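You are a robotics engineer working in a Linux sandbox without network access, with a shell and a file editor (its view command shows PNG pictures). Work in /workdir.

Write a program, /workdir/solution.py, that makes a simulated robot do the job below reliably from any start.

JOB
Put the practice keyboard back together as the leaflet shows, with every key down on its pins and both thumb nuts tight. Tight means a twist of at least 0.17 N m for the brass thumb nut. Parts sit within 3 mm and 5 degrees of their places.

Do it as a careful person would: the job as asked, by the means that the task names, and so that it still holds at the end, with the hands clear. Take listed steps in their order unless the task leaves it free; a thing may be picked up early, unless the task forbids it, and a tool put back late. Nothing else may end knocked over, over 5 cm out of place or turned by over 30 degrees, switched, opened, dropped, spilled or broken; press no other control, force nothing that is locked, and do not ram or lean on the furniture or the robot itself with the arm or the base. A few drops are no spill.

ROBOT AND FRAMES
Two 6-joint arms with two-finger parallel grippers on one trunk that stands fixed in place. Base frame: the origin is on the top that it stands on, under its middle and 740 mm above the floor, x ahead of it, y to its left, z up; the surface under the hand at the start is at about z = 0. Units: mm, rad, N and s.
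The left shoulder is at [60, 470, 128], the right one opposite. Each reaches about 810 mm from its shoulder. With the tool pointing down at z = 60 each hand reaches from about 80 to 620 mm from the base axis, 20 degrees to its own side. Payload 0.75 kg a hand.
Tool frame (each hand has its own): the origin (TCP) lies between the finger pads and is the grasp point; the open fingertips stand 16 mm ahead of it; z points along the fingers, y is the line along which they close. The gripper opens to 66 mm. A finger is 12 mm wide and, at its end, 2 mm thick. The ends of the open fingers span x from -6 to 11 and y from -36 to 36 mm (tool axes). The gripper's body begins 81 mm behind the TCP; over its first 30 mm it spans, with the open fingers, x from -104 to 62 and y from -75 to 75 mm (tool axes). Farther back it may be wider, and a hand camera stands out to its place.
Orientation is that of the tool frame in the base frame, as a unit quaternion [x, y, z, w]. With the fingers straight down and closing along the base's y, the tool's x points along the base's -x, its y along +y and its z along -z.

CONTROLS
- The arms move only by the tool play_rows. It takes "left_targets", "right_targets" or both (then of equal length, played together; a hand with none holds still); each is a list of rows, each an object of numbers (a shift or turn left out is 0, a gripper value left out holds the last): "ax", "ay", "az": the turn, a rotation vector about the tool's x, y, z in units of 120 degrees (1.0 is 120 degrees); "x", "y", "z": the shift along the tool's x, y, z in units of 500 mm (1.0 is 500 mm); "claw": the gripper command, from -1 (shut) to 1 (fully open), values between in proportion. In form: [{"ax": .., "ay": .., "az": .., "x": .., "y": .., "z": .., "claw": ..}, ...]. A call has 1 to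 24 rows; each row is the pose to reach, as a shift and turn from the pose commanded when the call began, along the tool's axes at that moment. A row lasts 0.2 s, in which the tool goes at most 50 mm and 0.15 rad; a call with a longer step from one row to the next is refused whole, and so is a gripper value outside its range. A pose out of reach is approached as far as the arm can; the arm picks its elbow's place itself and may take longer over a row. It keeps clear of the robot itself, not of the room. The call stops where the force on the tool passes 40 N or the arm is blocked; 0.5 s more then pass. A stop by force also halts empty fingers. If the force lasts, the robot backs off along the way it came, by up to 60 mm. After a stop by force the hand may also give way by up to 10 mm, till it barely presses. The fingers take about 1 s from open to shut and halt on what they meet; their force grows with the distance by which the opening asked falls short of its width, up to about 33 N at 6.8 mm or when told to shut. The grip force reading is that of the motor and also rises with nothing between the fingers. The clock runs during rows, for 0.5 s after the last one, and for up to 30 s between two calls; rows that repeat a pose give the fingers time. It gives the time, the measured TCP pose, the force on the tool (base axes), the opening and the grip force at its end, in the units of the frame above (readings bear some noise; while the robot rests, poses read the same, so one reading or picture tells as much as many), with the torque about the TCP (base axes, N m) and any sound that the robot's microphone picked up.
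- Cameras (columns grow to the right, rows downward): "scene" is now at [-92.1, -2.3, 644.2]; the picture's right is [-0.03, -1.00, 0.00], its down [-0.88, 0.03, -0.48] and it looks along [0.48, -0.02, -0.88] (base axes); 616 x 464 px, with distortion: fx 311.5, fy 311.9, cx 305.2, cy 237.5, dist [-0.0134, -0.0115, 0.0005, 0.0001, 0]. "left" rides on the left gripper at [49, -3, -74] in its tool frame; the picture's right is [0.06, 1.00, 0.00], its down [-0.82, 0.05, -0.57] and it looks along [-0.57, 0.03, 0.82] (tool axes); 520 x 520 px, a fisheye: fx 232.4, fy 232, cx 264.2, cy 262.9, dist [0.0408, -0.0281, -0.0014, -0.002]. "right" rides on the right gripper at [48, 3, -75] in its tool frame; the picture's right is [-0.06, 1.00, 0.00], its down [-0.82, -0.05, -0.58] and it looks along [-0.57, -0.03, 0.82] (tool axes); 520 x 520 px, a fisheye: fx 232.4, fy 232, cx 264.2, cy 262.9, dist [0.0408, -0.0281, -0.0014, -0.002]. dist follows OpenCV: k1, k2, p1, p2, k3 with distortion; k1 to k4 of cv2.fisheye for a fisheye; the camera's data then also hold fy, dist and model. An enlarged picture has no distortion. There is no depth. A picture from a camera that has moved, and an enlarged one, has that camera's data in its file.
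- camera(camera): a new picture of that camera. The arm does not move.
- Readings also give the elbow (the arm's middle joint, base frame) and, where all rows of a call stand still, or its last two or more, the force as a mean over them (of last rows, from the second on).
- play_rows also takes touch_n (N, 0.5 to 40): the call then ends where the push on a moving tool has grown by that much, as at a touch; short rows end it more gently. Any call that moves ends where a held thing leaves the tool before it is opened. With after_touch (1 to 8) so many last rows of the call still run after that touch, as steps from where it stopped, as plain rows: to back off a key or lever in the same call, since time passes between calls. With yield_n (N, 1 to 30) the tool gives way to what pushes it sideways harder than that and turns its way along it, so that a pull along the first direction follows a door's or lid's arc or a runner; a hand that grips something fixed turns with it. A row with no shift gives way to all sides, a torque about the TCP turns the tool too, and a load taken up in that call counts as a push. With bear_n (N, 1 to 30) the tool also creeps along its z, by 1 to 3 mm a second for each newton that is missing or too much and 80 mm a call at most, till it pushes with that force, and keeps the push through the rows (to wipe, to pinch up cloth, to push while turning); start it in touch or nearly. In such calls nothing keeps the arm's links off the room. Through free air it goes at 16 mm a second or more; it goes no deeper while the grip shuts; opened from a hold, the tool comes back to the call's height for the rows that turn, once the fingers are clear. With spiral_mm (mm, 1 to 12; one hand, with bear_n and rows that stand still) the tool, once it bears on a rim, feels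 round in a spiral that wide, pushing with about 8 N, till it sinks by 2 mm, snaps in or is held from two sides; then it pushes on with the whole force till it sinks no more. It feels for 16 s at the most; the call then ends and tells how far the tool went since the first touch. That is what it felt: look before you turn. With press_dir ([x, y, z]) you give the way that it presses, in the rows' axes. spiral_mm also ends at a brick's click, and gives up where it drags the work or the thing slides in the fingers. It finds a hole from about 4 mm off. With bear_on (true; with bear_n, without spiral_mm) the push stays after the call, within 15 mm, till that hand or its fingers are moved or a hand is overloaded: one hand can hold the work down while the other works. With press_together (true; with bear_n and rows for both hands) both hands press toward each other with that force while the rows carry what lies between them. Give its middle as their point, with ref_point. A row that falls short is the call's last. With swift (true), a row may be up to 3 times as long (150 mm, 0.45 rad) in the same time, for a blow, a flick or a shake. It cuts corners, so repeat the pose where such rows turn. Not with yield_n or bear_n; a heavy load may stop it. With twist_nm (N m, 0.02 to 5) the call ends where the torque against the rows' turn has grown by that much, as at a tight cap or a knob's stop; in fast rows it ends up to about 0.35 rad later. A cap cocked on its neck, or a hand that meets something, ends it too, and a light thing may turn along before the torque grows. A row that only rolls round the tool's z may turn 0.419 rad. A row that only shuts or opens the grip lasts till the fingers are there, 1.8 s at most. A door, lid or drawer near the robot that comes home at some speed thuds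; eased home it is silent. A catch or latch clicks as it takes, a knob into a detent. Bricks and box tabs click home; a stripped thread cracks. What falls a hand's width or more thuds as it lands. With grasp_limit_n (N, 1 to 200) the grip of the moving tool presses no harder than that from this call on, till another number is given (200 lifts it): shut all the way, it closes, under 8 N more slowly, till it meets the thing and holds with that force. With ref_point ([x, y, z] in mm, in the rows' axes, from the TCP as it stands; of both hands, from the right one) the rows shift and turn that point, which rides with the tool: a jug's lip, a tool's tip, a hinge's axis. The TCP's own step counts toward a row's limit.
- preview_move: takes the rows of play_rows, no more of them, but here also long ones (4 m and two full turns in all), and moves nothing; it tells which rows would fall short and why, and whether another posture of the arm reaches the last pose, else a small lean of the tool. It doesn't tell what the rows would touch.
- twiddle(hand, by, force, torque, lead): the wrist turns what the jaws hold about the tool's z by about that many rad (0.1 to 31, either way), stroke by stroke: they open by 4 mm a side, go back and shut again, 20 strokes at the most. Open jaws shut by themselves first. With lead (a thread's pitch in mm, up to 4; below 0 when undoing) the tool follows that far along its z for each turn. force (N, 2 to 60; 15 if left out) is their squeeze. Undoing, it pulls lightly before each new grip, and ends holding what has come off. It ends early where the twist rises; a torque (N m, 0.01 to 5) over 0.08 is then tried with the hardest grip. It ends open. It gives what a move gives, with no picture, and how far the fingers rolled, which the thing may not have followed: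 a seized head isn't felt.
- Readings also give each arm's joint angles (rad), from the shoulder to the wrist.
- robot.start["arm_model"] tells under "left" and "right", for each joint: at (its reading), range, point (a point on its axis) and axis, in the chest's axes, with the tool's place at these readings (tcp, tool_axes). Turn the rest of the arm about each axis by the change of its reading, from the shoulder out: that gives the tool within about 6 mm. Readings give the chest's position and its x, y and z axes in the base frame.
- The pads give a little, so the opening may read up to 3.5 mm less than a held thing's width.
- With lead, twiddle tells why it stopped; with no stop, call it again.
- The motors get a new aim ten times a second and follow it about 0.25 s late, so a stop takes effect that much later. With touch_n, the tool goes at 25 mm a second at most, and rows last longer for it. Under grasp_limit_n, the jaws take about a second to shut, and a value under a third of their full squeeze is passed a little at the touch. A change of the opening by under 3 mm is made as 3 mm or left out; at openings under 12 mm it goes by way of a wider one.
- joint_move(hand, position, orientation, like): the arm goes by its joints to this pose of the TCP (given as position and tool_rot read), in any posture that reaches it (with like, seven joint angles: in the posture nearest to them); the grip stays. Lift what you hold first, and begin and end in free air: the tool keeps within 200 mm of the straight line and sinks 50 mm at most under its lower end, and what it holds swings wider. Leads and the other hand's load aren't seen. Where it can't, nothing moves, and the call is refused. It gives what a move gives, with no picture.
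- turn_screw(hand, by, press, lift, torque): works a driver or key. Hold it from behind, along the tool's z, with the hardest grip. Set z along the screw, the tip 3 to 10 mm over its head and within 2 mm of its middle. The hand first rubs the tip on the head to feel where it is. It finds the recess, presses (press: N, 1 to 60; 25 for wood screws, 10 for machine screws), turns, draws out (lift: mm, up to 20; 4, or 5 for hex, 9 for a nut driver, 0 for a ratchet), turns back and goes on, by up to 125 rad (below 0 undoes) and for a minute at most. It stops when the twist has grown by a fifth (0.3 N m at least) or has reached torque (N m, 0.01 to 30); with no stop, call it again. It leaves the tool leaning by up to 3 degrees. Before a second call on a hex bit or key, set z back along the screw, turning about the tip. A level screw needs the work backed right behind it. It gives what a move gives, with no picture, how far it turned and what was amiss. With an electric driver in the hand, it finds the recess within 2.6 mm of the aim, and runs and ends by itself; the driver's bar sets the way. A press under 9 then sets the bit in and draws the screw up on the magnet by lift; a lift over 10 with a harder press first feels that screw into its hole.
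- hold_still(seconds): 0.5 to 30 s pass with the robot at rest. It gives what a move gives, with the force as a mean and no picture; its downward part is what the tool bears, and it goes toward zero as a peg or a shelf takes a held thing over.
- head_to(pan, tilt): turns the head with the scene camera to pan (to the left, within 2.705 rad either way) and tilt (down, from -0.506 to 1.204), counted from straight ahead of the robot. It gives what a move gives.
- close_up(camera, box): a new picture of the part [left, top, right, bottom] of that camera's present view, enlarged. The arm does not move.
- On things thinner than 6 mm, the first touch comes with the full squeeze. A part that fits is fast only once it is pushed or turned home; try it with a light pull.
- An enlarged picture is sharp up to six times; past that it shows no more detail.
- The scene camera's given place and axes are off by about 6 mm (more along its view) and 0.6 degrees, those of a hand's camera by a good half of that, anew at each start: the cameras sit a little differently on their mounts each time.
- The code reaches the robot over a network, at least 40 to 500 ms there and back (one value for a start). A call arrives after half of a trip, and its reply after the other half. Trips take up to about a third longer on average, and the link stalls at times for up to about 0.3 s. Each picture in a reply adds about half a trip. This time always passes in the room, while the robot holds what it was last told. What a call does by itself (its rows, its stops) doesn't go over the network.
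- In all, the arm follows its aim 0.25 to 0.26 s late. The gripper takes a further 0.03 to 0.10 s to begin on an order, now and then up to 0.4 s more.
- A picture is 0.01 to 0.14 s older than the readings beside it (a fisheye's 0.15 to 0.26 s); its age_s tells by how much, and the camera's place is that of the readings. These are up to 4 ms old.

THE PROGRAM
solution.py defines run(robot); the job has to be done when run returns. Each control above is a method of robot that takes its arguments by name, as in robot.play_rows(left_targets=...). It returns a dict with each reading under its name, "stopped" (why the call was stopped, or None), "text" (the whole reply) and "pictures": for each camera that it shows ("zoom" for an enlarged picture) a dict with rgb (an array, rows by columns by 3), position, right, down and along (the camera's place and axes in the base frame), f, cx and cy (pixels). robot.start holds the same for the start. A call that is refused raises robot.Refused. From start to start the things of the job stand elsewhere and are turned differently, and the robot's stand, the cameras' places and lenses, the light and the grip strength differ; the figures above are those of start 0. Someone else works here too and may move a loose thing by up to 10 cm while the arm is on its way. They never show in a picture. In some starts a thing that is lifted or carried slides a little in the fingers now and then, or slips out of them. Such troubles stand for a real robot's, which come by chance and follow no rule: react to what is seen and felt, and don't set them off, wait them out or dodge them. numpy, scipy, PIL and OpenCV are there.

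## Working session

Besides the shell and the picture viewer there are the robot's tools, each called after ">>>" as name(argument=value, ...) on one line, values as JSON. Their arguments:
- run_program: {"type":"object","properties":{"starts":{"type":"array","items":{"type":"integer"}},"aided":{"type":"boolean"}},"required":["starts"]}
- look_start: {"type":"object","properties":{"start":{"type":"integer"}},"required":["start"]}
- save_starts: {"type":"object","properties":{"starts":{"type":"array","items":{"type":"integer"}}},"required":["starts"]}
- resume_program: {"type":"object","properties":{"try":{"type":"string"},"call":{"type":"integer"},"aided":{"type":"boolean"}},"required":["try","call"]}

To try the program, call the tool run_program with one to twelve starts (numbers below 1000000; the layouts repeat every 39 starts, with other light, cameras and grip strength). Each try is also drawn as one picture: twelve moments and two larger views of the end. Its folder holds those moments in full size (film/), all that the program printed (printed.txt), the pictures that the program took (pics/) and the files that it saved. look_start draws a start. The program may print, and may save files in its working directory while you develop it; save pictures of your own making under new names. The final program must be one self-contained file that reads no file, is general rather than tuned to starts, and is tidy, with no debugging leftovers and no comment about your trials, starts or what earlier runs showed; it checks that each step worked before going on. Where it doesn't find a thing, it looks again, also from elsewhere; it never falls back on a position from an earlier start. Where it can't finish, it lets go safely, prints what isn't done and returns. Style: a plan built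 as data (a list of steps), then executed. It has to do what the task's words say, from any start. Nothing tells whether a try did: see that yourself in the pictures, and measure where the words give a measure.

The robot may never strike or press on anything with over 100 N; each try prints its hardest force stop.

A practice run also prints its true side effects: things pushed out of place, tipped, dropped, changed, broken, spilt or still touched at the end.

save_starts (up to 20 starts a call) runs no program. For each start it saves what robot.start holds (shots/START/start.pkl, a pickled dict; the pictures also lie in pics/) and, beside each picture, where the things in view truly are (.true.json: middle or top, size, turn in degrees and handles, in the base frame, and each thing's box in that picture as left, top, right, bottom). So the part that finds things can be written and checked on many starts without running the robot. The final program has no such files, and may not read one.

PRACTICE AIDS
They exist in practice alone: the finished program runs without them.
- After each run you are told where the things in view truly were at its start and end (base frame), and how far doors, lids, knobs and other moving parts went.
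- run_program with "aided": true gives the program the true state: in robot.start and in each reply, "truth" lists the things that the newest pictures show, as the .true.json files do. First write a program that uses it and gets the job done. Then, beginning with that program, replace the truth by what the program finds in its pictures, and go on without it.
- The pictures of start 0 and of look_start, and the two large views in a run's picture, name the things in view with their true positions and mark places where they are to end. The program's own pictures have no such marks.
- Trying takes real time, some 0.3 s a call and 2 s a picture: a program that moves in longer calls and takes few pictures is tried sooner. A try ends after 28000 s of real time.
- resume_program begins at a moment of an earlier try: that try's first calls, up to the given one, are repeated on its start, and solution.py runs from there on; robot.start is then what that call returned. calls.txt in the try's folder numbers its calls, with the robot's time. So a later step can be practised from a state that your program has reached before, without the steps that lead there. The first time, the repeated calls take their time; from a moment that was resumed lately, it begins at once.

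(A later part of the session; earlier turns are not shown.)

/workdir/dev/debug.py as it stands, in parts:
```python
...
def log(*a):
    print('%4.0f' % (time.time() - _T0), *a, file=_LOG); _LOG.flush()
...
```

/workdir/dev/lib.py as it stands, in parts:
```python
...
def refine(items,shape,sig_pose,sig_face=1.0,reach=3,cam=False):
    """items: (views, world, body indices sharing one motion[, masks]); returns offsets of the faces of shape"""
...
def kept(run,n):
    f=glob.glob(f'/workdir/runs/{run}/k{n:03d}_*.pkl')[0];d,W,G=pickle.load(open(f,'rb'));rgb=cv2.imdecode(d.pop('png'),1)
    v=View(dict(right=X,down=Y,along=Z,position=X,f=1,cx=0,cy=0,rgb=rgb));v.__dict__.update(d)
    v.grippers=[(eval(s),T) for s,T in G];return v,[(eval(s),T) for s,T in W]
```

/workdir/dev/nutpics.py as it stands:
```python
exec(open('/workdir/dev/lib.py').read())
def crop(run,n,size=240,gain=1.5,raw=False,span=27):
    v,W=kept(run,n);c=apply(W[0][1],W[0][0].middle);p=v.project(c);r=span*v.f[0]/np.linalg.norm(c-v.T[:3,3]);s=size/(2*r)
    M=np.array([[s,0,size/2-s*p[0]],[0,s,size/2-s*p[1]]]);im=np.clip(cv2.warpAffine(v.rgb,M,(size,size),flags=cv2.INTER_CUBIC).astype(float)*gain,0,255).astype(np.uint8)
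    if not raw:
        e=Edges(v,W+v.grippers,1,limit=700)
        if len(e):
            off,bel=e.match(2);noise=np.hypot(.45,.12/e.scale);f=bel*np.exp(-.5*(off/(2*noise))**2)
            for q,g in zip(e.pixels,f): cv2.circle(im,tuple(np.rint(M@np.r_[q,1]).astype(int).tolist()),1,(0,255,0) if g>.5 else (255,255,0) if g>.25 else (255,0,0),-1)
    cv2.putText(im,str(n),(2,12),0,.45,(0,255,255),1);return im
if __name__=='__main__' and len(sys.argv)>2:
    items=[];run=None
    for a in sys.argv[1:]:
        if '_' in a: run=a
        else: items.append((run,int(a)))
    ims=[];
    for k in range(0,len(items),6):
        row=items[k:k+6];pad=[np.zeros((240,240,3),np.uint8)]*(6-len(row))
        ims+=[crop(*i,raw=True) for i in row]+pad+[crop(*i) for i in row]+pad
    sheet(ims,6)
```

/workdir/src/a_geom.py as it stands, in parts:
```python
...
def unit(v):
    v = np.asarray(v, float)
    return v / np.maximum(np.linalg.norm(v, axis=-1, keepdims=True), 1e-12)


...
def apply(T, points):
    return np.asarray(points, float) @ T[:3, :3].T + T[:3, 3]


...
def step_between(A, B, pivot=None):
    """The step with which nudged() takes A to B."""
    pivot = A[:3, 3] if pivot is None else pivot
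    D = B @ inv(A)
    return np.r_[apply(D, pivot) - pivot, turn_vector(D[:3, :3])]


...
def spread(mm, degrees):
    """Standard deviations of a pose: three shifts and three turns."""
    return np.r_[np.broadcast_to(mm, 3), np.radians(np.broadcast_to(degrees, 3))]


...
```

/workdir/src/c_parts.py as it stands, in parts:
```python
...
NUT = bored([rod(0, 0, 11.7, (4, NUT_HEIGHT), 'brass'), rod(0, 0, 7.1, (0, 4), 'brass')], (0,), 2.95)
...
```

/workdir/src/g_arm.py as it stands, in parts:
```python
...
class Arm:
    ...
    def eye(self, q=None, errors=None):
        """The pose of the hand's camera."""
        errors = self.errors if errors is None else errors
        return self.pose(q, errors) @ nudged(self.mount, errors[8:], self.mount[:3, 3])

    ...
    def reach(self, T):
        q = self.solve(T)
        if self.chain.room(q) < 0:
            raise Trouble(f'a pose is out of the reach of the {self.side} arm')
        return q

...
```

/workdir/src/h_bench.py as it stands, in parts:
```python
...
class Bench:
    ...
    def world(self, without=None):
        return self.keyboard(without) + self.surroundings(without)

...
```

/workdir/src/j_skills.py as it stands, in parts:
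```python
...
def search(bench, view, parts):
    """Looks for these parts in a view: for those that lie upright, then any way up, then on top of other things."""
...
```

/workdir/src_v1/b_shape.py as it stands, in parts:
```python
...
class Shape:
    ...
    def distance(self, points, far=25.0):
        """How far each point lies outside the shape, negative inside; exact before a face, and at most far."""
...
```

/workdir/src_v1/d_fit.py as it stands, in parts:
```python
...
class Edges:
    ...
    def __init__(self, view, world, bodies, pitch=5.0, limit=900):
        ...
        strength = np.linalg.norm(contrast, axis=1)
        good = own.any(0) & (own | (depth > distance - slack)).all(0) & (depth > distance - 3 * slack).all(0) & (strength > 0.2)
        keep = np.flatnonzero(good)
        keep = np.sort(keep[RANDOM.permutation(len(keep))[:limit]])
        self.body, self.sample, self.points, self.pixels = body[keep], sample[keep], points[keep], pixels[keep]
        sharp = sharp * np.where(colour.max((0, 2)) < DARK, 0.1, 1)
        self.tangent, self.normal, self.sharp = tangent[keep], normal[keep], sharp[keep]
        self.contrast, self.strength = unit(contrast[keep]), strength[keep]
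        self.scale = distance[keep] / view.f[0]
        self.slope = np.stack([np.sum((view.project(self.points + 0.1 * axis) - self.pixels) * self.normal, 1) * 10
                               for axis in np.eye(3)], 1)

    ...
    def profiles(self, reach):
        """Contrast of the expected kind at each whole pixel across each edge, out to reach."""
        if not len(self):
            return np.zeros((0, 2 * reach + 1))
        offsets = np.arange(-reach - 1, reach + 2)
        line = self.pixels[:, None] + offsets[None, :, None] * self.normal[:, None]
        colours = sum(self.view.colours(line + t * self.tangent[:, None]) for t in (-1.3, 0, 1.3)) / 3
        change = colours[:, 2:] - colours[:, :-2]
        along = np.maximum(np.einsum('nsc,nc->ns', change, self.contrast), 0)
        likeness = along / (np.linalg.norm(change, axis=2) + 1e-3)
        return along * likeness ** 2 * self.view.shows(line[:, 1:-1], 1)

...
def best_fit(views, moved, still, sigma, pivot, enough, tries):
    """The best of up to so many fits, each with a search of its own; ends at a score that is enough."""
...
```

View /workdir/pics/tmp.png

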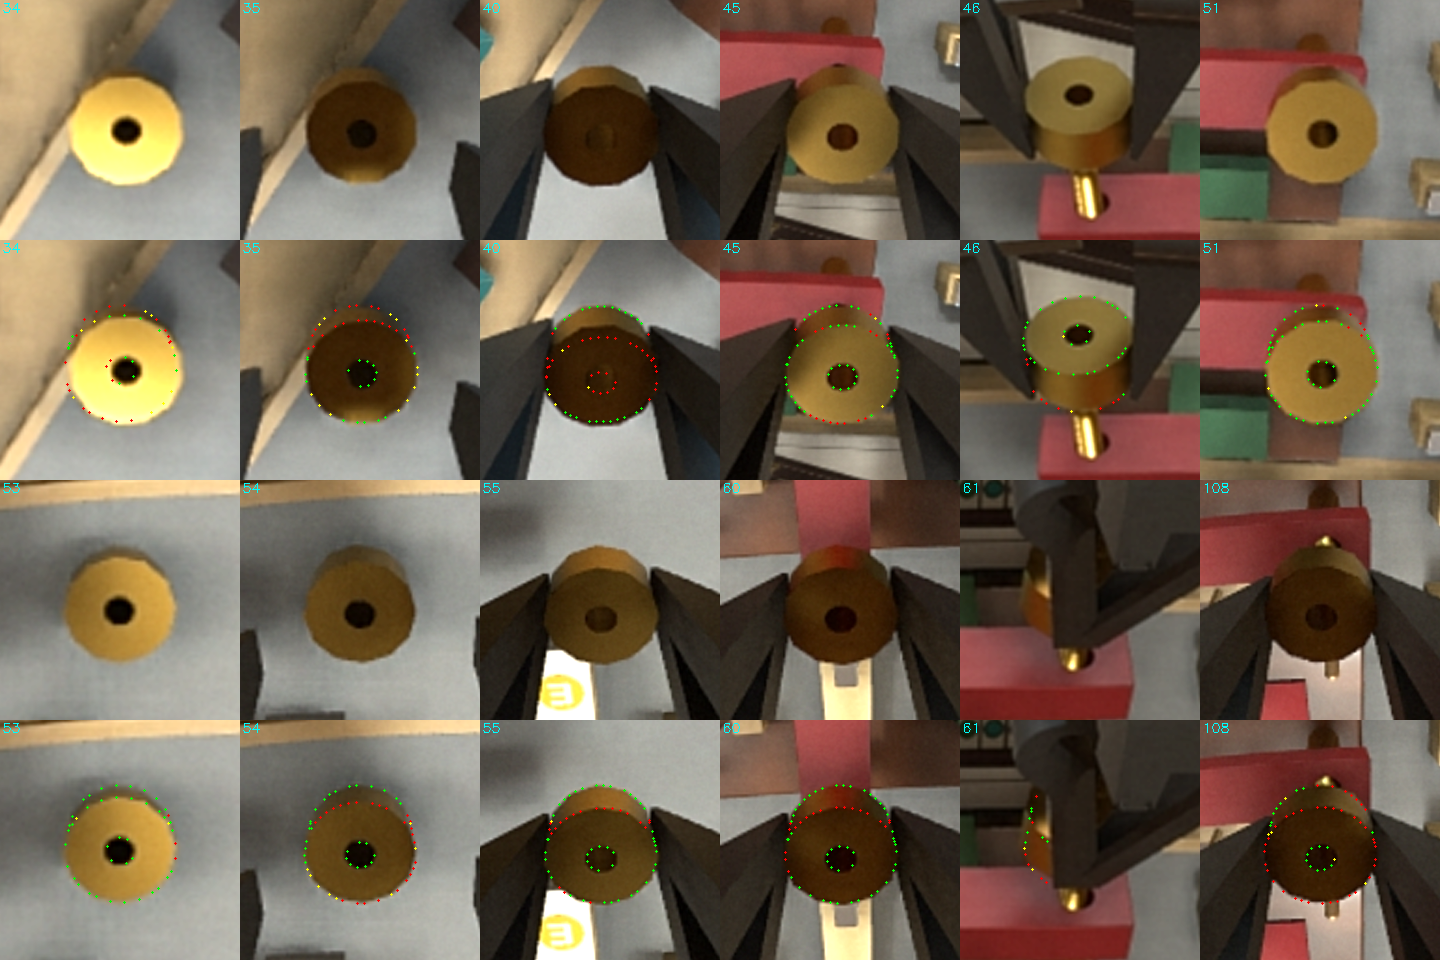

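```bash
cd /workdir && cat > nutlog <<'E'
#!/bin/bash
python - "$@" <<'P'
import sys,re
for run in sys.argv[1:]:
    print('#####',run);out=''
    on=False
    for l in open(f'/workdir/runs/{run}/log.txt'):
        w=l.split()
        if 'found thumb' in l: print(' '.join(w))
        if '==' in l: on='nut' in l
        if not on or len(w)<2: continue
        t=re.sub(r'\s+',' ',l.strip())
        if w[1]=='==': out+='\n'+t+'\n  '
        elif w[1]=='TROUBLE': out+='\n  '+t[:130]
        elif w[1]=='seen' or w[1]=='SEATED': out+=w[1][:2]+t[t.index('['):].replace('[ ','[')+' '
        elif w[1]=='NUT': out+='\n  h'+w[2]+' '+re.sub(r'(\.\d)\d',r'\1',t[t.index('['):])+' '
        elif w[1]=='stroke': out+=t[t.index('stroke')+6:].replace('False','-')
        elif w[1]=='pull': out+=' '+w[3]
        elif w[1]=='route': out+='R'+w[5]+' '
    print(out)
P
E
chmod +x nutlog; ./nutlog 028_start35 028_start0 028_start17 028_start1
```

```text
##### 028_start35
196 found thumb nut 0.50 [ 306. -428. 16.] [-0. -0. 1.]
206 found thumb nut 0.42 [326. 400. 16.] [0. 0. 1.]

398 == seating the left thumb nut t 206.6 call 94
  R0.0 R0.0 se[-1.33 0.83 36.15] se[0.47 -0.85 12.87] se[0.52 0.66 -1.42] se[0.46 0.51 -1.12] SE[0.45 0.39 -0.8 ] 
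482 == seating the right thumb nut t 268.2 call 133
  R0.0 R0.0 se[1.75 0.56 34.59] se[0.14 -0.57 11.38] se[0.62 0.63 3.53] 
  586 TROUBLE seating the right thumb nut Trouble('the thumb nut stuck on the way down')
609 == seating the right thumb nut t 348.6 call 189
  R0.0 se[1.13 1.83 33.34] se[0.65 0.24 14.66] se[-0.16 -0.25 3.31] 
  674 TROUBLE seating the right thumb nut Trouble('the thumb nut stuck on the way down')
717 == seating the right thumb nut t 417.4 call 230
  R0.0 R0.0 se[0.3 -0.72 36.16] 
  757 TROUBLE seating the right thumb nut Trouble('the thumb nut is not made out in the hand')
790 == seating the right thumb nut t 461.6 call 263
  R0.0 se[-2.05 -1.53 33.35] se[-1.26 0.82 12.23] se[-0.38 0.27 4.21] 
  847 TROUBLE seating the right thumb nut Trouble('the thumb nut is not made out in the hand')
913 == seating the right thumb nut t 541.4 call 308
  R0.0 R0.0 se[-0.86 -2.04 33.42] se[-1.04 0.59 14.33] se[0.8 -1.15 4.02] se[0.27 -0.46 -0.92] SE[0.17 -0.27 -0.75] 
983 == tightening the left thumb nut t 593.2 call 345
  
  h5.20 [ 0.9 -1.0 29.6 -0.2 -0.1 0.0] [394.5 -21.5 0.8]  - 2.70 0.08 22.9 21.3 [-0.5, 0.5, 4.0]
  h4.33 [-0.0 0.1 2.5 0.4 0.1 -0.9] [394.7 -21.5 0.8]  - 2.70 0.09 21.6 15.2 [0.1, -2.7, -0.1]
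  h2.94 [ 2.8 -1.6 2.5 -0.1 -0.1 -0.2] [393.5 -20.9 1. ]  - 2.70 0.05 21.6 14.5 [-6.1, 5.9, -4.6]
  h2.59 [ 0.0 0.8 -0.5 0.4 0.2 -0.6] [394.0 -20.6 1.1]  - 2.70 0.11 21.6 13.8 [1.9, -2.7, 0.0]
  h1.76 [ 0.4 0.7 0.1 0.7 0.2 -0.6] [393.0 -19.7 0.9]  - 2.70 0.05 21.6 13.4 [3.0, -4.4, -0.4]
  h0.50 [ 0.5 -0.3 3.7 0.9 0.2 -0.4] [391.9 -19.0 0.8]  - 2.70 0.06 21.6 12.9 [-0.5, 0.8, -2.7]
  h-0.19 [ 0.9 -0.8 -0.7 -0.2 -0.3 -0.5 ] [391.9 -18.9 1.0]  True 2.47 -0.04 21.8 16.2 [-2.9, 2.1, 1.0] 0.26 0.32 0.37
  h-0.98 [-3.7 5.1 35.8 -1.3 -0.3 62.0] [391.3 -18.2 1.4] 
1299 == tightening the right thumb nut t 744.1 call 425
  
  h4.73 [ 0.2 0.9 34.3 0.1 -0.0 -0.0] [391.3 -18.6 0.6]  - 2.70 0.11 21.6 13.3 [1.4, 0.7, -0.7]
  h4.22 [ 1.9 1.9 1.5 0.1 0.1 -1.0] [388.7 -20.6 0.5]  - 2.70 0.08 21.6 11.9 [-4.3, -4.3, 0.0]
  h3.39 [ 0.8 -0.1 0.9 0.1 0.5 -1.0] [387.6 -21.4 0.3]  - 2.70 0.06 21.6 15.6 [2.8, 2.5, -0.3]
  h2.50 [ 0.8 0.6 1.4 0.4 0.3 -1.0] [389.5 -20.7 0.4]  - 2.70 0.12 21.6 13.3 [-0.8, -1.7, -1.0]
  h1.71 [ 0.7 1.7 1.7 0.6 0.3 -1.1] [387.9 -21.5 0.2]  - 2.70 0.04 21.8 12.9 [-3.1, -2.6, -5.4]
  h0.75 [ 0.9 1.6 0.3 0.4 -0.2 -1.0] [387.8 -21.9 0.5]  - 2.70 0.07 22.4 17.4 [-1.1, -1.1, -2.0]
  h-0.06 [-0.0 -1.3 -0.8 0.0 0.1 -0.6] [388.4 -21.6 0.4]  - 2.70 0.12 22.4 20.9 [-2.3, -1.7, -0.3]
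  h-0.88 [-0.7 -1.3 -0.4 0.1 0.4 -1.1] [388.2 -22.2 0.6]  True -1.90 -0.15 22.9 19.3 [-1.0, -0.4, 0.1] 0.25 0.27 0.25 0.30 0.28 0.30
  h-1.39 [ -3.7 -4.2 37.0 1.4 -0.3 -51.6] [387.9 -22.7 0.4 ] 
##### 028_start0
196 found thumb nut 0.62 [ 316. -473. 16.] [0.01 0.01 1. ]
198 found thumb nut 0.79 [310. 341. 16.] [-0. 0. 1.]

468 == seating the left thumb nut t 272.4 call 128
  R0.6 R0.0 se[3.97 2.27 35.32] se[-0.18 0.52 12.49] se[0.38 0.33 1.22] se[0.7 0.53 1.02] SE[0.77 0.72 -2.44] 
554 == seating the right thumb nut t 339.5 call 167
  R0.0 R0.0 se[-0.22 0.42 32.09] se[0.28 -2.07 12.7 ] se[0.08 -0.28 2.96] se[-0.19 -0.66 -0.51] SE[0.03 -0.46 -1.21] 
631 == tightening the left thumb nut t 402.0 call 205
  
  h5.25 [-0.3 0.3 32.4 -2.3 -2.1 0.0] [407.6 -65.9 0.7]  - 2.70 0.08 21.8 11.9 [5.0, -6.3, 5.5]
  h3.66 [ 1.3 -0.0 0.4 -0.2 -0.2 -0.4] [407.2 -66.1 0.8]  - 2.70 0.07 21.8 11.7 [-4.7, 4.6, 0.3]
  h2.75 [ 1.8 -0.4 1.3 -0.1 -0.1 -0.2] [406.7 -65.4 1.0]  - 2.70 0.11 22.0 11.6 [2.1, -2.4, -0.3]
  h2.05 [ 1.5 -0.7 0.9 -0.3 -0.2 -0.7] [406.4 -64.8 0.8 ]  - 2.70 0.11 22.0 11.1 [1.5, -2.7, -2.7]
  h1.19 [ 1.2 -0.4 1.8 -0.1 -0.2 -0.8] [406.1 -65.2 0.7]  - 2.70 0.1 21.8 12.4 [6.5, -8.9, 4.2]
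  h0.08 [ 1.5 -0.7 3.6 -0.3 -0.3 -0.3] [406.3 -64.8 0.7]  - 2.70 0.12 21.8 11.0 [-3.9, 4.1, 0.5]
  h-0.34 [ 0.9 -0.5 2.6 -0.4 -0.3 -0.0] [405.6 -63.6 0.7]  - 2.70 0.07 22.7 15.8 [4.1, -4.1, 0.0]
  h-0.69 [ 4.8 -1.8 3.0 -0.8 -0.9 -0.6 ] [403.8 -62.3 0.9]  True -2.35 -0.06 21.8 11.7 [2.7, -4.1, 3.2] 0.14 0.24 0.25 0.26 0.33 0.31
  h-0.55 [ -3.7 4.0 36.8 -1.2 -1.5 -24.9] [404.1 -61.9 0.7] 
1066 == tightening the right thumb nut t 589.3 call 298
  
  h5.42 [ 1.4 0.8 33.5 -0. -0.2 -0.0] [402.7 -62.2 -0.1]  - 2.70 0.06 21.8 9.7 [0.2, -0.3, 0.9]
  h4.45 [ 0.4 -0.9 -0.8 -0.1 0.2 -0.5] [402.6 -62.7 -0.4]  - 2.70 0.08 22.0 10.2 [0.2, 0.1, 0.9]
  h3.64 [ 0.7 -0.7 0.1 -0.2 0.9 -1.3] [401.6 -63.2 -0.7 ]  - 2.70 0.07 21.8 13.1 [-0.8, -1.8, 1.6]
  h2.61 [ 1.6 -0.1 1.9 -0.3 1.3 -1.3] [401.1 -64.4 -0.4]  - 2.70 0.08 21.8 10.4 [-5.7, -4.7, 0.7]
  h1.56 [ 0.5 -1.3 0.3 -0.7 0.7 -0.6] [399.5 -66.7 -0.4]  - 2.70 0.11 21.8 11.0 [-1.7, -1.8, -0.4]
  h0.36 [ 1.1 -0.1 2.8 -0.8 1.2 -0.7] [398.5 -67.2 -0.7]  - 2.70 0.1 21.8 10.8 [-2.1, -3.1, -0.8]
  h-0.22 [ 0.8 -0.8 -0.2 -0.4 0.4 -0.6] [397.3 -68.7 -0.5]  - 2.70 0.19 21.1 10.1 [1.1, 2.3, -0.7] 0.24 0.27 -0.04 0.13 0.24 0.17 0.23 0.21 0.09 0.27 0.32 0.32
  h-0.90 [-0.4 0.6 25.2 -0.3 0.4 37.6] [395.0 -73.0 0.2] 
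##### 028_start17
192 found thumb nut 0.65 [262. 459. 15.] [-0. -0. 1.]
195 found thumb nut 0.66 [ 365. -315. 16.] [0. 0. 1.]

397 == seating the left thumb nut t 201.7 call 91
  R0.0 R0.0 se[0.09 3.39 35.48] se[0.54 -0.21 14.35] se[0.5 -0.19 2.02] se[0.7 -0.33 -0.76] SE[0.59 -0.14 -0.76] 
470 == seating the right thumb nut t 251.3 call 125
  R0.0 R0.0 se[1.83 -1.09 34.63] se[-0.06 0.37 14.31] se[-0.65 -1.34 1.61] se[-0.25 -0.79 0.4 ] SE[-0.03 -0.81 -1.76] 
539 == tightening the left thumb nut t 300.5 call 160
  
  h5.38 [-0.5 -2.3 32.2 -0.1 0.2 -0.1] [399.9 33.5 -0.3]  - 2.70 0.04 21.8 13.0 [-0.3, -1.0, 1.0]
  h4.73 [ 1.1 0.6 -2.6 0.3 -0.1 -0.0] [399.7 33.4 -0.0]  - 2.70 0.06 21.9 14.5 [1.9, -2.4, -0.8]
  h3.61 [ 0.6 0.1 0.4 -0.2 -0.2 -0.6] [399.7 33.2 0.3]  - 2.70 0.09 22.6 14.8 [0.6, -0.2, -0.9]
  h2.88 [-0.4 0.1 0.8 -0.2 -0.0 -0.6] [400.1 33.5 0.4 ]  - 2.70 0.06 22.9 18.7 [2.0, -2.6, 1.9]
  h2.01 [ 0.4 -0.1 1.3 -0.3 -0.2 -0.7] [400.0 33.5 0.1]  - 2.70 0.06 23.1 18.7 [1.5, -2.1, 1.9]
  h0.68 [-0.1 0.2 2.2 0.0 0.1 -0.5] [398.5 34.3 0.2]  - 2.70 0.08 21.8 11.8 [0.8, -1.9, -0.3]
  h-0.06 [ 1.1 -0.4 2.9 -0.1 -0.1 -0.6] [399.5 34.2 -0.2]  - 2.70 0.08 21.8 10.8 [-0.6, 1.6, -4.6]
  h-0.76 [ 0.7 0.0 -0.3 -0.0 -0.0 -0.4] [398.0 34.7 0.3]  True -2.19 -0.06 22.3 13.9 [-0.1, 0.0, -0.2] 0.26 0.27 0.30 0.32
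  h-0.40 [ -4.3 4.2 37.2 -0.8 -1.4 -32.0] [399.2 34.6 0.4] 
912 == tightening the right thumb nut t 455.9 call 246
  
  h5.15 [ 0.8 0.8 30.7 -0.0 -0.1 0.0] [397.7 33.9 -0.3]  - 2.70 0.07 21.8 12.5 [0.6, 0.6, 1.5]
  h4.52 [ 0.4 -0.2 1.4 -0.0 0.1 -0.8] [397.0 33.8 -0.6]  - 2.70 0.05 21.8 13.6 [4.8, 5.2, 3.5]
  h3.66 [ 0.6 -0.6 3.7 -0.1 0.0 -0.7] [396.7 33.7 -0.7]  - 2.70 0.04 21.8 13.5 [-4.1, -4.7, -0.3]
  h2.73 [ 0.4 0.5 1.7 -0.0 0.0 -0.9] [396.9 33.1 -0.5]  - 2.70 0.07 21.8 13.4 [4.7, 4.9, 3.3]
  h1.84 [ 1.1 1.4 0.8 -0.1 0.3 -0.5] [395.6 31.7 -0.8 ]  - 2.70 0.04 21.8 13.0 [0.4, -0.5, 0.8]
  h0.86 [ 0.6 0.3 2.0 -0.1 0.1 -0.9] [393.8 30.6 -0.6]  - 2.70 0.1 21.6 13.6 [5.0, 4.2, 3.5]
  h0.03 [ 1.0 0.9 2.9 -0.1 0.0 -0.8] [394.3 30.0 -0.9]  - 2.70 0.13 21.3 11.4 [0.8, 0.6, 0.2]
  1237 TROUBLE tightening the right thumb nut Trouble('the right thumb nut is not made out on its stud')
1255 == tightening the right thumb nut t 614.0 call 332
  
  h-0.91 [-2.3 0.5 34.0 0.1 0. 0.3] [387.5 45.5 0.4]  True -2.50 -0.07 21.9 10.9 [-3.7, -4.3, -3.7] 0.30 0.29 0.32
  h-1.08 [ -3.7 -5.1 36.2 0.8 -0.8 -13.2] [387.8 45.7 1.0] 
##### 028_start1
183 found thumb nut 0.70 [ 310. -320. 16.] [ 0. -0. 1.]
213 found thumb nut 0.43 [344. 491. 16.] [0.01 0. 1. ]

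390 == seating the left thumb nut t 186.6 call 90
  R0.0 R0.0 se[2.65 -0.95 36.6 ] se[0.19 0.39 13.99] se[-0.79 -0.36 -0.42] se[0.17 -0.4 -1.19] SE[1.09 0.17 -1.41] 
476 == seating the right thumb nut t 248.7 call 132
  R0.6 R0.1 se[2.32 2.25 47.32] 
  528 TROUBLE seating the right thumb nut Trouble('the thumb nut is not made out in the hand')
555 == seating the right thumb nut t 310.0 call 168
  R0.0 
  567 TROUBLE seating the right thumb nut Trouble('the thumb nut is not made out in the hand')
612 == seating the right thumb nut t 358.0 call 192
  R0.6 R0.0 se[1.68 0.09 34.21] 
  645 TROUBLE seating the right thumb nut Trouble('a pose is out of the reach of the right arm')
669 == seating the right thumb nut t 397.8 call 221
  R3.0 
  680 TROUBLE seating the right thumb nut Trouble('the thumb nut is not made out in the hand')
721 == seating the right thumb nut t 441.0 call 243
  R0.6 R0.0 se[-6.68 -3.46 40.15] 
  758 TROUBLE seating the right thumb nut Trouble('a pose is out of the reach of the right arm')
779 == seating the right thumb nut t 479.6 call 271
  R0.0 se[-1.08 3.28 36.41] se[0.42 0.17 15.42] se[-1.2 0.1 1.09] se[-1.27 0.18 0.92] SE[0.09 -0.34 -0.7 ] 
821 == tightening the left thumb nut t 507.1 call 290
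  
  h5.62 [ 2.2 -3.3 34.0 -0.0 -0.0 0.0] [402.3 89.9 -2.3]  - 2.70 0.1 21.9 7.7 [-0.9, 0.4, 0.6]
  h4.59 [-0.5 1.4 -1.0 0.0 0.7 -0.3] [405.8 89.1 -3.0]  - 2.70 0.14 21.9 8.6 [-1.5, 1.1, -0.2]
  h3.78 [-0.2 1.1 -0.2 0.7 0.1 -0.6] [406.3 89.9 -2.6]  - 2.70 0.07 21.9 10.9 [2.9, -1.0, 2.3]
  h2.56 [ 0.3 -0.1 1.1 0.6 0.4 -1.1] [404.4 90.7 -2.4]  - 2.70 0.08 22.1 11.3 [1.1, -0.2, -0.1]
  h1.58 [ 0.2 0.4 2.2 0.5 0.5 -0.9] [405.4 90.3 -2.5]  - 2.70 0.07 22.3 12.0 [-0.6, 0.1, 0.0]
  h0.48 [ 1.0 0.0 3.1 0.5 0.5 -0.8] [404.8 90.6 -2.3]  - 2.70 0.11 23.0 13.5 [1.7, -0.3, -2.7]
  h-0.20 [ 0.7 1.1 -1.3 0.1 0.0 -0.6] [405.9 90.5 -2.2]  - 2.70 0.16 21.9 11.4 [3.2, -2.5, -0.8]
  h-0.77 [ 0.3 0.2 -0.5 0.0 -0.0 -0.8] [404.6 91.6 -2.5]  True -2.37 -0.11 22.8 12.5 [0.8, -0.6, 0.2] 0.24 0.26 0.17 0.02 0.13 0.17 0.08 0.10 0.11 0.15 0.02 0.11 0.09 0.08 0.11 0.15 0.18 0.22 0.19 0.25 0.26 0.28 0.27 0.01 0.13 0.21 0.23 0.08 0.12 0.15
  h-0.48 [-1.2 -8.8 0.6 -0.7 -0.4 -1.1 ] [403.5 92.8 -2.9]  True -2.54 -0.08 22.3 10.5 [0.0, 0.0, -0.9] 0.30 0.32 0.36
  h-0.76 [-3.7 3.8 36.4 -1.1 -1.3 -9.6 ] [400.3 92.3 -1.8] 
1299 == tightening the right thumb nut t 705.1 call 418
  
  h5.08 [ 0.1 2.0 31.4 2.4 -1.9 0.0] [401.8 89.8 -0.4 ]  - 2.70 0.08 23.2 16.0 [-0.2, -0.4, 4.4]
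  h4.24 [ 1.1 0.1 -0.5 0.1 0.0 -0.6] [398.1 88.6 0.0]  - 2.70 0.05 21.9 10.3 [-0.3, 1.1, 2.8]
  h3.63 [ 0.8 -0.5 1.7 -0.5 0.2 -0.9] [400.0 89.6 0. ]  - 2.70 0.05 21.9 9.3 [-5.8, -7.0, -0.8]
  h2.61 [ 1.9 1.5 5.8 -0.4 0.3 -0.8] [400.0 89.6 -0.4]  - 2.70 0.07 21.9 10.1 [0.5, 1.7, 0.9]
  h1.53 [ 2.5 2.0 0.0 0.3 -0.2 -0.6] [400.7 89.9 -0.1 ]  - 2.70 0.09 21.9 9.2 [-7.8, -8.6, 0.1]
  h0.61 [ 1.3 1.4 3.5 0.4 -0.4 -0.7] [399.3 89.0 -0.3]  - 2.70 0.1 21.9 9.3 [-8.5, -9.5, -5.7]
  h-0.15 [ 1.4 -0.6 -3.0 -0.3 0.0 -0.7 ] [401.3 88.7 -0.2]  - 2.70 0.2 23.0 12.4 [8.3, 7.7, 2.7] 0.24 0.23 0.19 0.27 0.22 0.20 0.21 0.01 0.02 0.09 0.13 -0.04
  1650 TROUBLE tightening the right thumb nut Trouble('the right thumb nut is not made out on its stud')
1666 == tightening the right thumb nut t 885.0 call 528
  
  h-0.91 [-0.1 -0.0 33.0 2.0 -1.6 -0. ] [405.4 101.1 -0.0]  True -2.25 -0.12 22.3 12.8 [-1.6, -3.0, -0.2] 0.27 0.24 0.30 0.33
  h-1.00 [ -5.7 -8.1 37.8 3.3 1.7 -28.6] [404.8 99.4 -0.6] 
```

```bash
cd /workdir && python - <<'E'
def sub(f, old, new, count=1):
    s=open(f).read()
    assert old in s, (f, old[:60])
    open(f,'w').write(s.replace(old,new,count))
f='src/d_fit.py'
sub(f,"""        self.scale = distance[keep] / view.f[0]
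""","""        self.shiny = np.array([shape is NUT for shape, _ in world[:bodies]])[self.body]
        self.scale = distance[keep] / view.f[0]
""")
sub(f,'''        """Contrast of the expected kind at each whole pixel across each edge, out to reach."""''',
'''        """Contrast of the expected kind at each whole pixel across each edge, out to reach.

        Polished brass mirrors what is round it: only its hue is to be counted on, not its brightness.
        """''')
sub(f,"""        likeness = along / (np.linalg.norm(change, axis=2) + 1e-3)
""","""        if self.shiny.any():
            hue = (self.contrast - self.contrast.mean(1, keepdims=True)) * self.strength[:, None]
            tinted = np.einsum('nsc,nc->ns', change, unit(hue)) / (np.linalg.norm(change, axis=2) + 1e-3)
            trust = np.where(np.linalg.norm(hue, axis=1, keepdims=True) > 0.45, np.clip(0.65 + tinted, 0, 1), 0.85)
            along[self.shiny] = (trust * np.linalg.norm(change, axis=2))[self.shiny]
        likeness = along / (np.linalg.norm(change, axis=2) + 1e-3)
""")
E
cat > dev/nuteval.py <<'E'
exec(open('/workdir/dev/nutpics.py').read().split("if __name__")[0])
import re
def cases(run):
    L=open(f'/workdir/runs/{run}/log.txt').read().split('\n');out=[];prev=-9
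    for i,l in enumerate(L):
        if 'sight thumb nut' in l:
            ks=[];j=i+1
            while '[k' in L[j]: ks.append(int(re.search(r'\[k(\d+)',L[j])[1]));j+=1
            if i!=prev: out.append((ks,float(l.split()[4])))
            prev=j
    return out
if __name__=='__main__':
  for run in sys.argv[1:]:
    row=[]
    for ks,old in cases(run):
        vs=[kept(run,k) for k in ks];W=vs[0][1];c=apply(W[0][1],NUT.middle)
        r=best_fit([v for v,_ in vs],W[:1],W[1:],spread(1.5,1.5),c,.55,3)
        row.append('%d:%.2f>%.2f(%.1f)'%(ks[0],old,r.score,np.linalg.norm(step_between(np.eye(4),r.motion,c)[:3])))
    print(run,*row)
E
python dev/nuteval.py 028_start35 028_start1 028_start17 028_start0
```

```text
028_start35 34:0.41>0.74(1.2) 35:0.46>0.71(0.9) 36:0.27>0.62(2.1) 41:0.36>0.41(2.0) 45:0.67>0.74(0.1) 47:0.71>0.75(0.5) 49:0.71>0.77(0.4) 51:0.75>0.81(0.3) 53:0.76>0.89(0.9) 54:0.57>0.82(1.2) 55:0.59>0.81(0.3) 56:0.54>0.78(0.5) 58:0.58>0.74(0.1) 60:0.61>0.79(0.3) 79:0.69>0.71(0.4) 80:0.52>0.74(0.1) 82:0.59>0.78(0.1) 84:0.61>0.78(0.1) 103:0.79>0.88(0.7) 104:0.78>0.86(0.3) 105:0.66>0.82(0.1) 106:0.42>0.60(0.1) 108:0.35>0.72(0.6) 169:0.77>0.72(0.2) 170:0.40>0.69(1.1) 174:0.46>0.68(0.4) 176:0.51>0.69(0.3) 178:0.38>0.70(0.4) 239:0.72>0.85(0.7) 240:0.76>0.87(0.9) 241:0.59>0.80(0.5) 242:0.55>0.71(0.3) 244:0.57>0.76(0.3) 246:0.60>0.77(0.1) 248:0.60>0.76(0.3) 250:0.61>0.72(0.2) 252:0.60>0.77(0.1) 254:0.67>0.84(0.3) 256:0.63>0.79(0.4) 258:0.65>0.83(0.3) 260:0.60>0.82(0.1) 262:0.62>0.83(0.9) 264:0.65>0.85(0.2) 266:0.61>0.80(0.1) 268:0.56>0.75(0.8) 270:0.56>0.77(0.8) 272:0.56>0.79(0.8) 274:0.59>0.79(0.8) 276:0.54>0.78(0.9) 278:0.58>0.80(0.9) 280:0.52>0.78(0.9) 282:0.56>0.77(0.8) 284:0.56>0.69(0.6)
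028_start1 33:0.52>0.66(0.4) 34:0.67>0.85(1.3) 35:0.73>0.83(0.5) 36:0.80>0.80(0.1) 38:0.82>0.81(0.1) 40:0.76>0.77(0.2) 42:0.71>0.75(0.4) 44:0.65>0.73(0.2) 46:0.64>0.79(0.8) 47:0.54>0.76(0.9) 48:0.30>0.61(1.4) 52:0.36>0.37(2.6) 70:0.26>0.63(0.8) 131:0.54>0.64(1.3) 132:0.17>0.60(1.0) 193:0.60>0.73(0.6) 194:0.68>0.83(0.9) 195:0.46>0.62(0.2) 196:0.39>0.59(1.2) 223:0.52>0.50(0.2) 224:0.34>0.42(3.0) 285:0.69>0.74(0.5) 286:0.52>0.68(0.9) 287:0.19>0.57(2.0) 292:0.25>0.30(3.1) 313:0.35>0.42(1.2) 315:0.26>0.57(0.6) 325:0.40>0.50(0.8) 327:0.40>0.46(0.5) 329:0.42>0.48(0.6) 331:0.66>0.84(0.3) 333:0.65>0.79(0.2) 335:0.66>0.84(0.2) 337:0.71>0.86(0.2) 339:0.71>0.85(0.3) 341:0.69>0.86(0.6) 343:0.69>0.88(0.7) 345:0.75>0.89(0.2) 347:0.74>0.88(0.3) 349:0.61>0.81(0.4) 351:0.70>0.80(0.1) 353:0.53>0.72(0.5) 355:0.55>0.79(0.9) 357:0.54>0.80(0.5) 359:0.50>0.75(0.6) 361:0.52>0.77(0.8) 363:0.52>0.77(0.9) 365:0.54>0.78(0.5) 367:0.27>0.68(0.5) 386:0.57>0.74(0.9) 388:0.53>0.83(0.2)
028_start17 34:0.73>0.80(0.4) 35:0.71>0.79(0.1) 36:0.70>0.82(0.2) 37:0.46>0.70(0.2) 39:0.42>0.68(0.8) 41:0.46>0.74(0.1) 43:0.47>0.76(0.2) 45:0.64>0.78(0.0) 47:0.68>0.72(0.5) 48:0.71>0.86(1.3) 49:0.60>0.77(0.1) 50:0.52>0.72(0.9) 52:0.57>0.75(0.6) 54:0.62>0.80(0.1) 56:0.61>0.80(0.3) 58:0.56>0.77(1.0) 60:0.69>0.77(0.2) 62:0.59>0.77(0.0) 64:0.59>0.77(0.1) 66:0.61>0.79(0.3) 68:0.57>0.81(0.6) 70:0.60>0.82(1.0) 72:0.68>0.82(0.6) 74:0.66>0.84(0.2) 76:0.69>0.85(0.2) 78:0.56>0.78(0.9) 80:0.61>0.81(0.8) 82:0.59>0.81(0.9) 84:0.57>0.81(0.8) 86:0.61>0.82(0.8) 88:0.57>0.82(0.9) 90:0.56>0.80(0.8) 92:0.05>0.10(1.1) 111:0.56>0.74(0.5) 113:0.53>0.72(0.3)
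028_start0 41:0.70>0.72(0.3) 42:0.65>0.88(0.9) 43:0.41>0.67(0.7) 44:0.51>0.67(0.1) 46:0.55>0.70(0.4) 48:0.61>0.77(0.2) 50:0.59>0.74(0.2) 52:0.61>0.81(1.2) 54:0.57>0.68(0.6) 55:0.43>0.76(1.0) 56:0.23>0.64(0.3) 61:0.49>0.51(0.1) 63:0.42>0.44(0.3) 65:0.47>0.51(0.6) 67:0.39>0.50(0.8) 71:0.62>0.73(0.5) 73:0.58>0.80(0.4) 75:0.67>0.76(0.1) 77:0.68>0.80(0.3) 79:0.71>0.78(0.4) 81:0.70>0.82(0.7) 83:0.72>0.80(1.0) 85:0.62>0.82(0.5) 87:0.64>0.82(0.3) 89:0.73>0.84(0.2) 91:0.53>0.76(0.5) 93:0.54>0.79(0.5) 95:0.51>0.74(0.4) 97:0.49>0.76(0.6) 99:0.48>0.74(0.5) 101:0.47>0.71(1.0) 103:0.49>0.71(0.4) 105:0.63>0.77(0.3)
```

```bash
cd /workdir && grep -A3 "sight thumb" runs/028_start0/log.txt | grep -v "glide\|frame\|--\|grip\|travel" | sed -n '28,50p' | cut -c1-120; python dev/nutpics.py 028_start0 55 56 60 65 028_start1 47 48 52 53 224 325 329 367
```

```text
 563   sight thumb nut 0.57 48 [ 2.54 -3.77 -0.59 -0.16  0.01 -0.  ]
 563     [k054]
 568   sight thumb nut 0.43 57 [-0.6  -0.38 -1.18 -0.17 -0.15 -0.  ]
 568     [k055]
 582   sight thumb nut 0.23 68 [-0.07 -0.25 -0.36  0.1   0.1   0.  ]
 582     [k056]
 582   sight thumb nut 0.29 72 [-0.01 -0.23 -0.29  0.06  2.54 -0.  ]
 582     [k057]
 582   sight thumb nut 0.17 71 [-0.99 -2.74  7.97  0.16  0.33 -0.  ]
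 582     [k058]
 582   sight thumb nut 0.26 64 [ 0.18  1.41 -9.54  0.27  1.26  0.  ]
 582     [k059]
 583   sight thumb nut 0.42 65 [ 0.   -0.52  0.2  -0.47  5.31  0.12]
 583     [k060]
 583 route right thumb nut 0.0 [('right', array([-0., -0.,  6.]), array([-0. , -0.2, -1. ]), 0)]
 591   sight thumb nut 0.49 70 [-0.15 -0.44 -0.59 -0.54  0.04 -0.01]
 591     [k061]
 591     [k062]
 591  seen [-0.22  0.42 32.09]
 598   sight thumb nut 0.42 63 [ 0.01 -0.46 -0.82 -0.41  0.31 -0.  ]
 598     [k063]
 598     [k064]
 598  seen [ 0.28 -2.07 12.7 ]
```

View /workdir/pics/tmp.png

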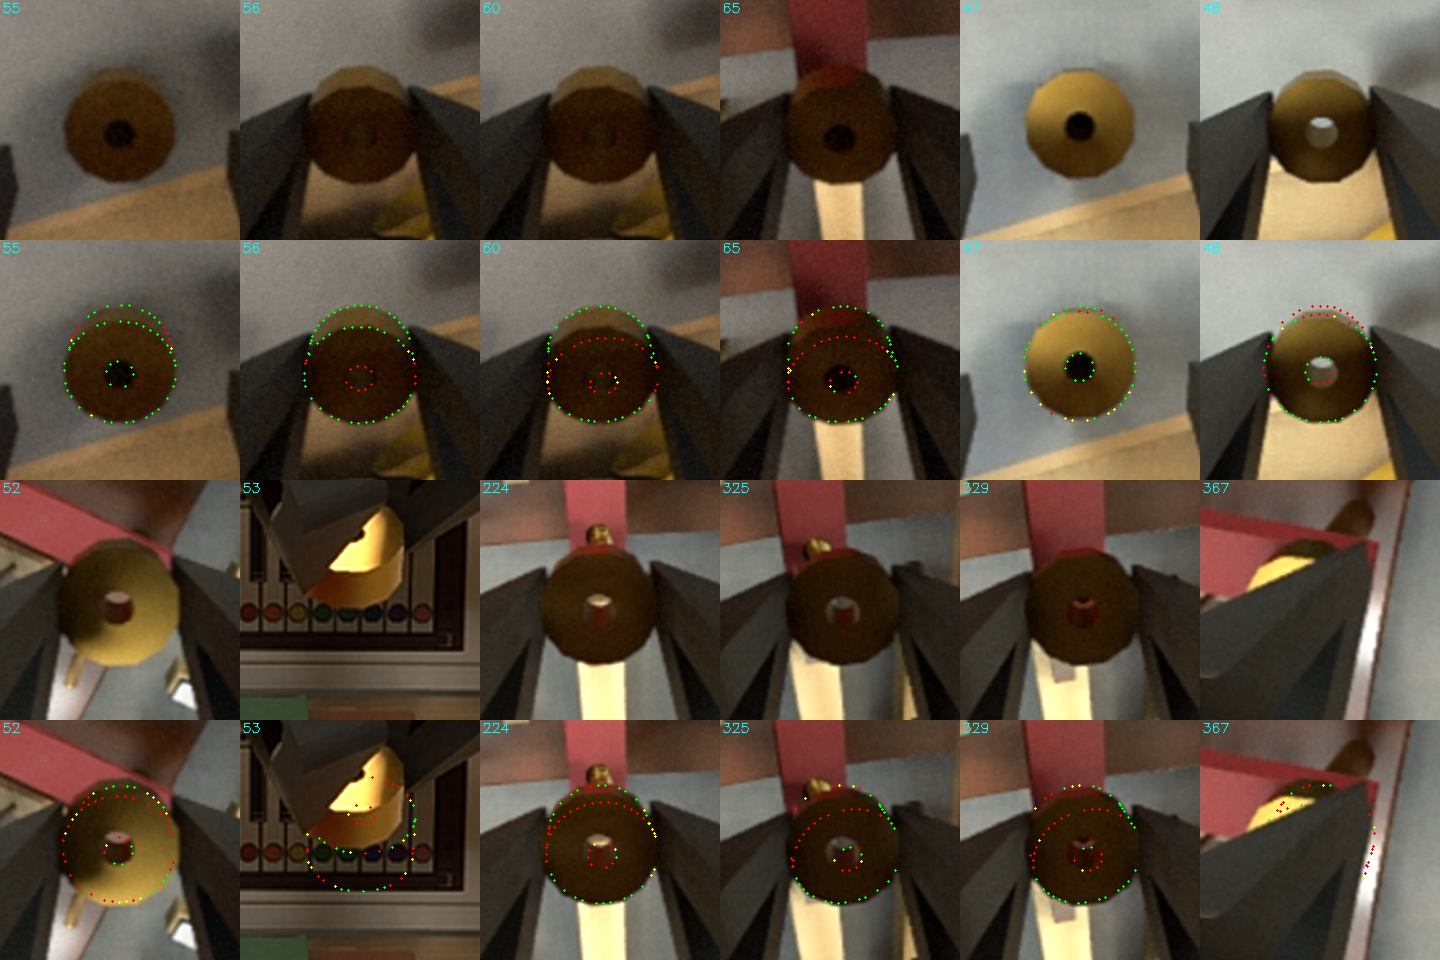

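```bash
cd /workdir && cat > /tmp/r.py <<'E'
exec(open('/workdir/dev/nuteval.py').read().split("if __name__=='__main__':\n  for run")[0])
items=[]
for run in ('028_start35','028_start1','028_start17','028_start0'):
    for ks,old in cases(run):
        if len(ks)<2: continue
        vs=[kept(run,k) for k in ks];W=vs[0][1];c=apply(W[0][1],NUT.middle)
        r=best_fit([v for v,_ in vs],W[:1],W[1:],spread(1.5,1.5),c,.55,3)
        if r.score>.7: items.append(([v for v,_ in vs],[(NUT,r.motion@W[0][1])]+W[1:],[0]))
print(len(items));refine(items,NUT,spread(1.5,1.5),reach=3)
E
python /tmp/r.py; python dev/nutpics.py 028_start35 257 263 285 028_start17 46 63 114 028_start0 53 73 74 028_start1 45 332 389
```

```text
104
0 brass rod x -0.03 y -0.01 r 11.74 z 4.55 15.62 d [-0.03 -0.01  0.04 -0.55 -0.08] sd [0.15 0.15 0.01 0.15 0.15]
1 brass rod x 0.00 y 0.00 r 7.10 z 0.00 4.00 d [0. 0. 0. 0. 0.] sd [1. 1. 1. 1. 1.]
2 pit rod x -0.01 y -0.08 r 2.91 z 15.70 15.73 d [-0.01 -0.08 -0.04  0.    0.01] sd [0.15 0.15 0.02 1.   0.15]
3 pit rod x -0.00 y 0.00 r 2.95 z -0.02 0.00 d [0. 0. 0. 0. 0.] sd [1. 1. 1. 1. 1.]
```

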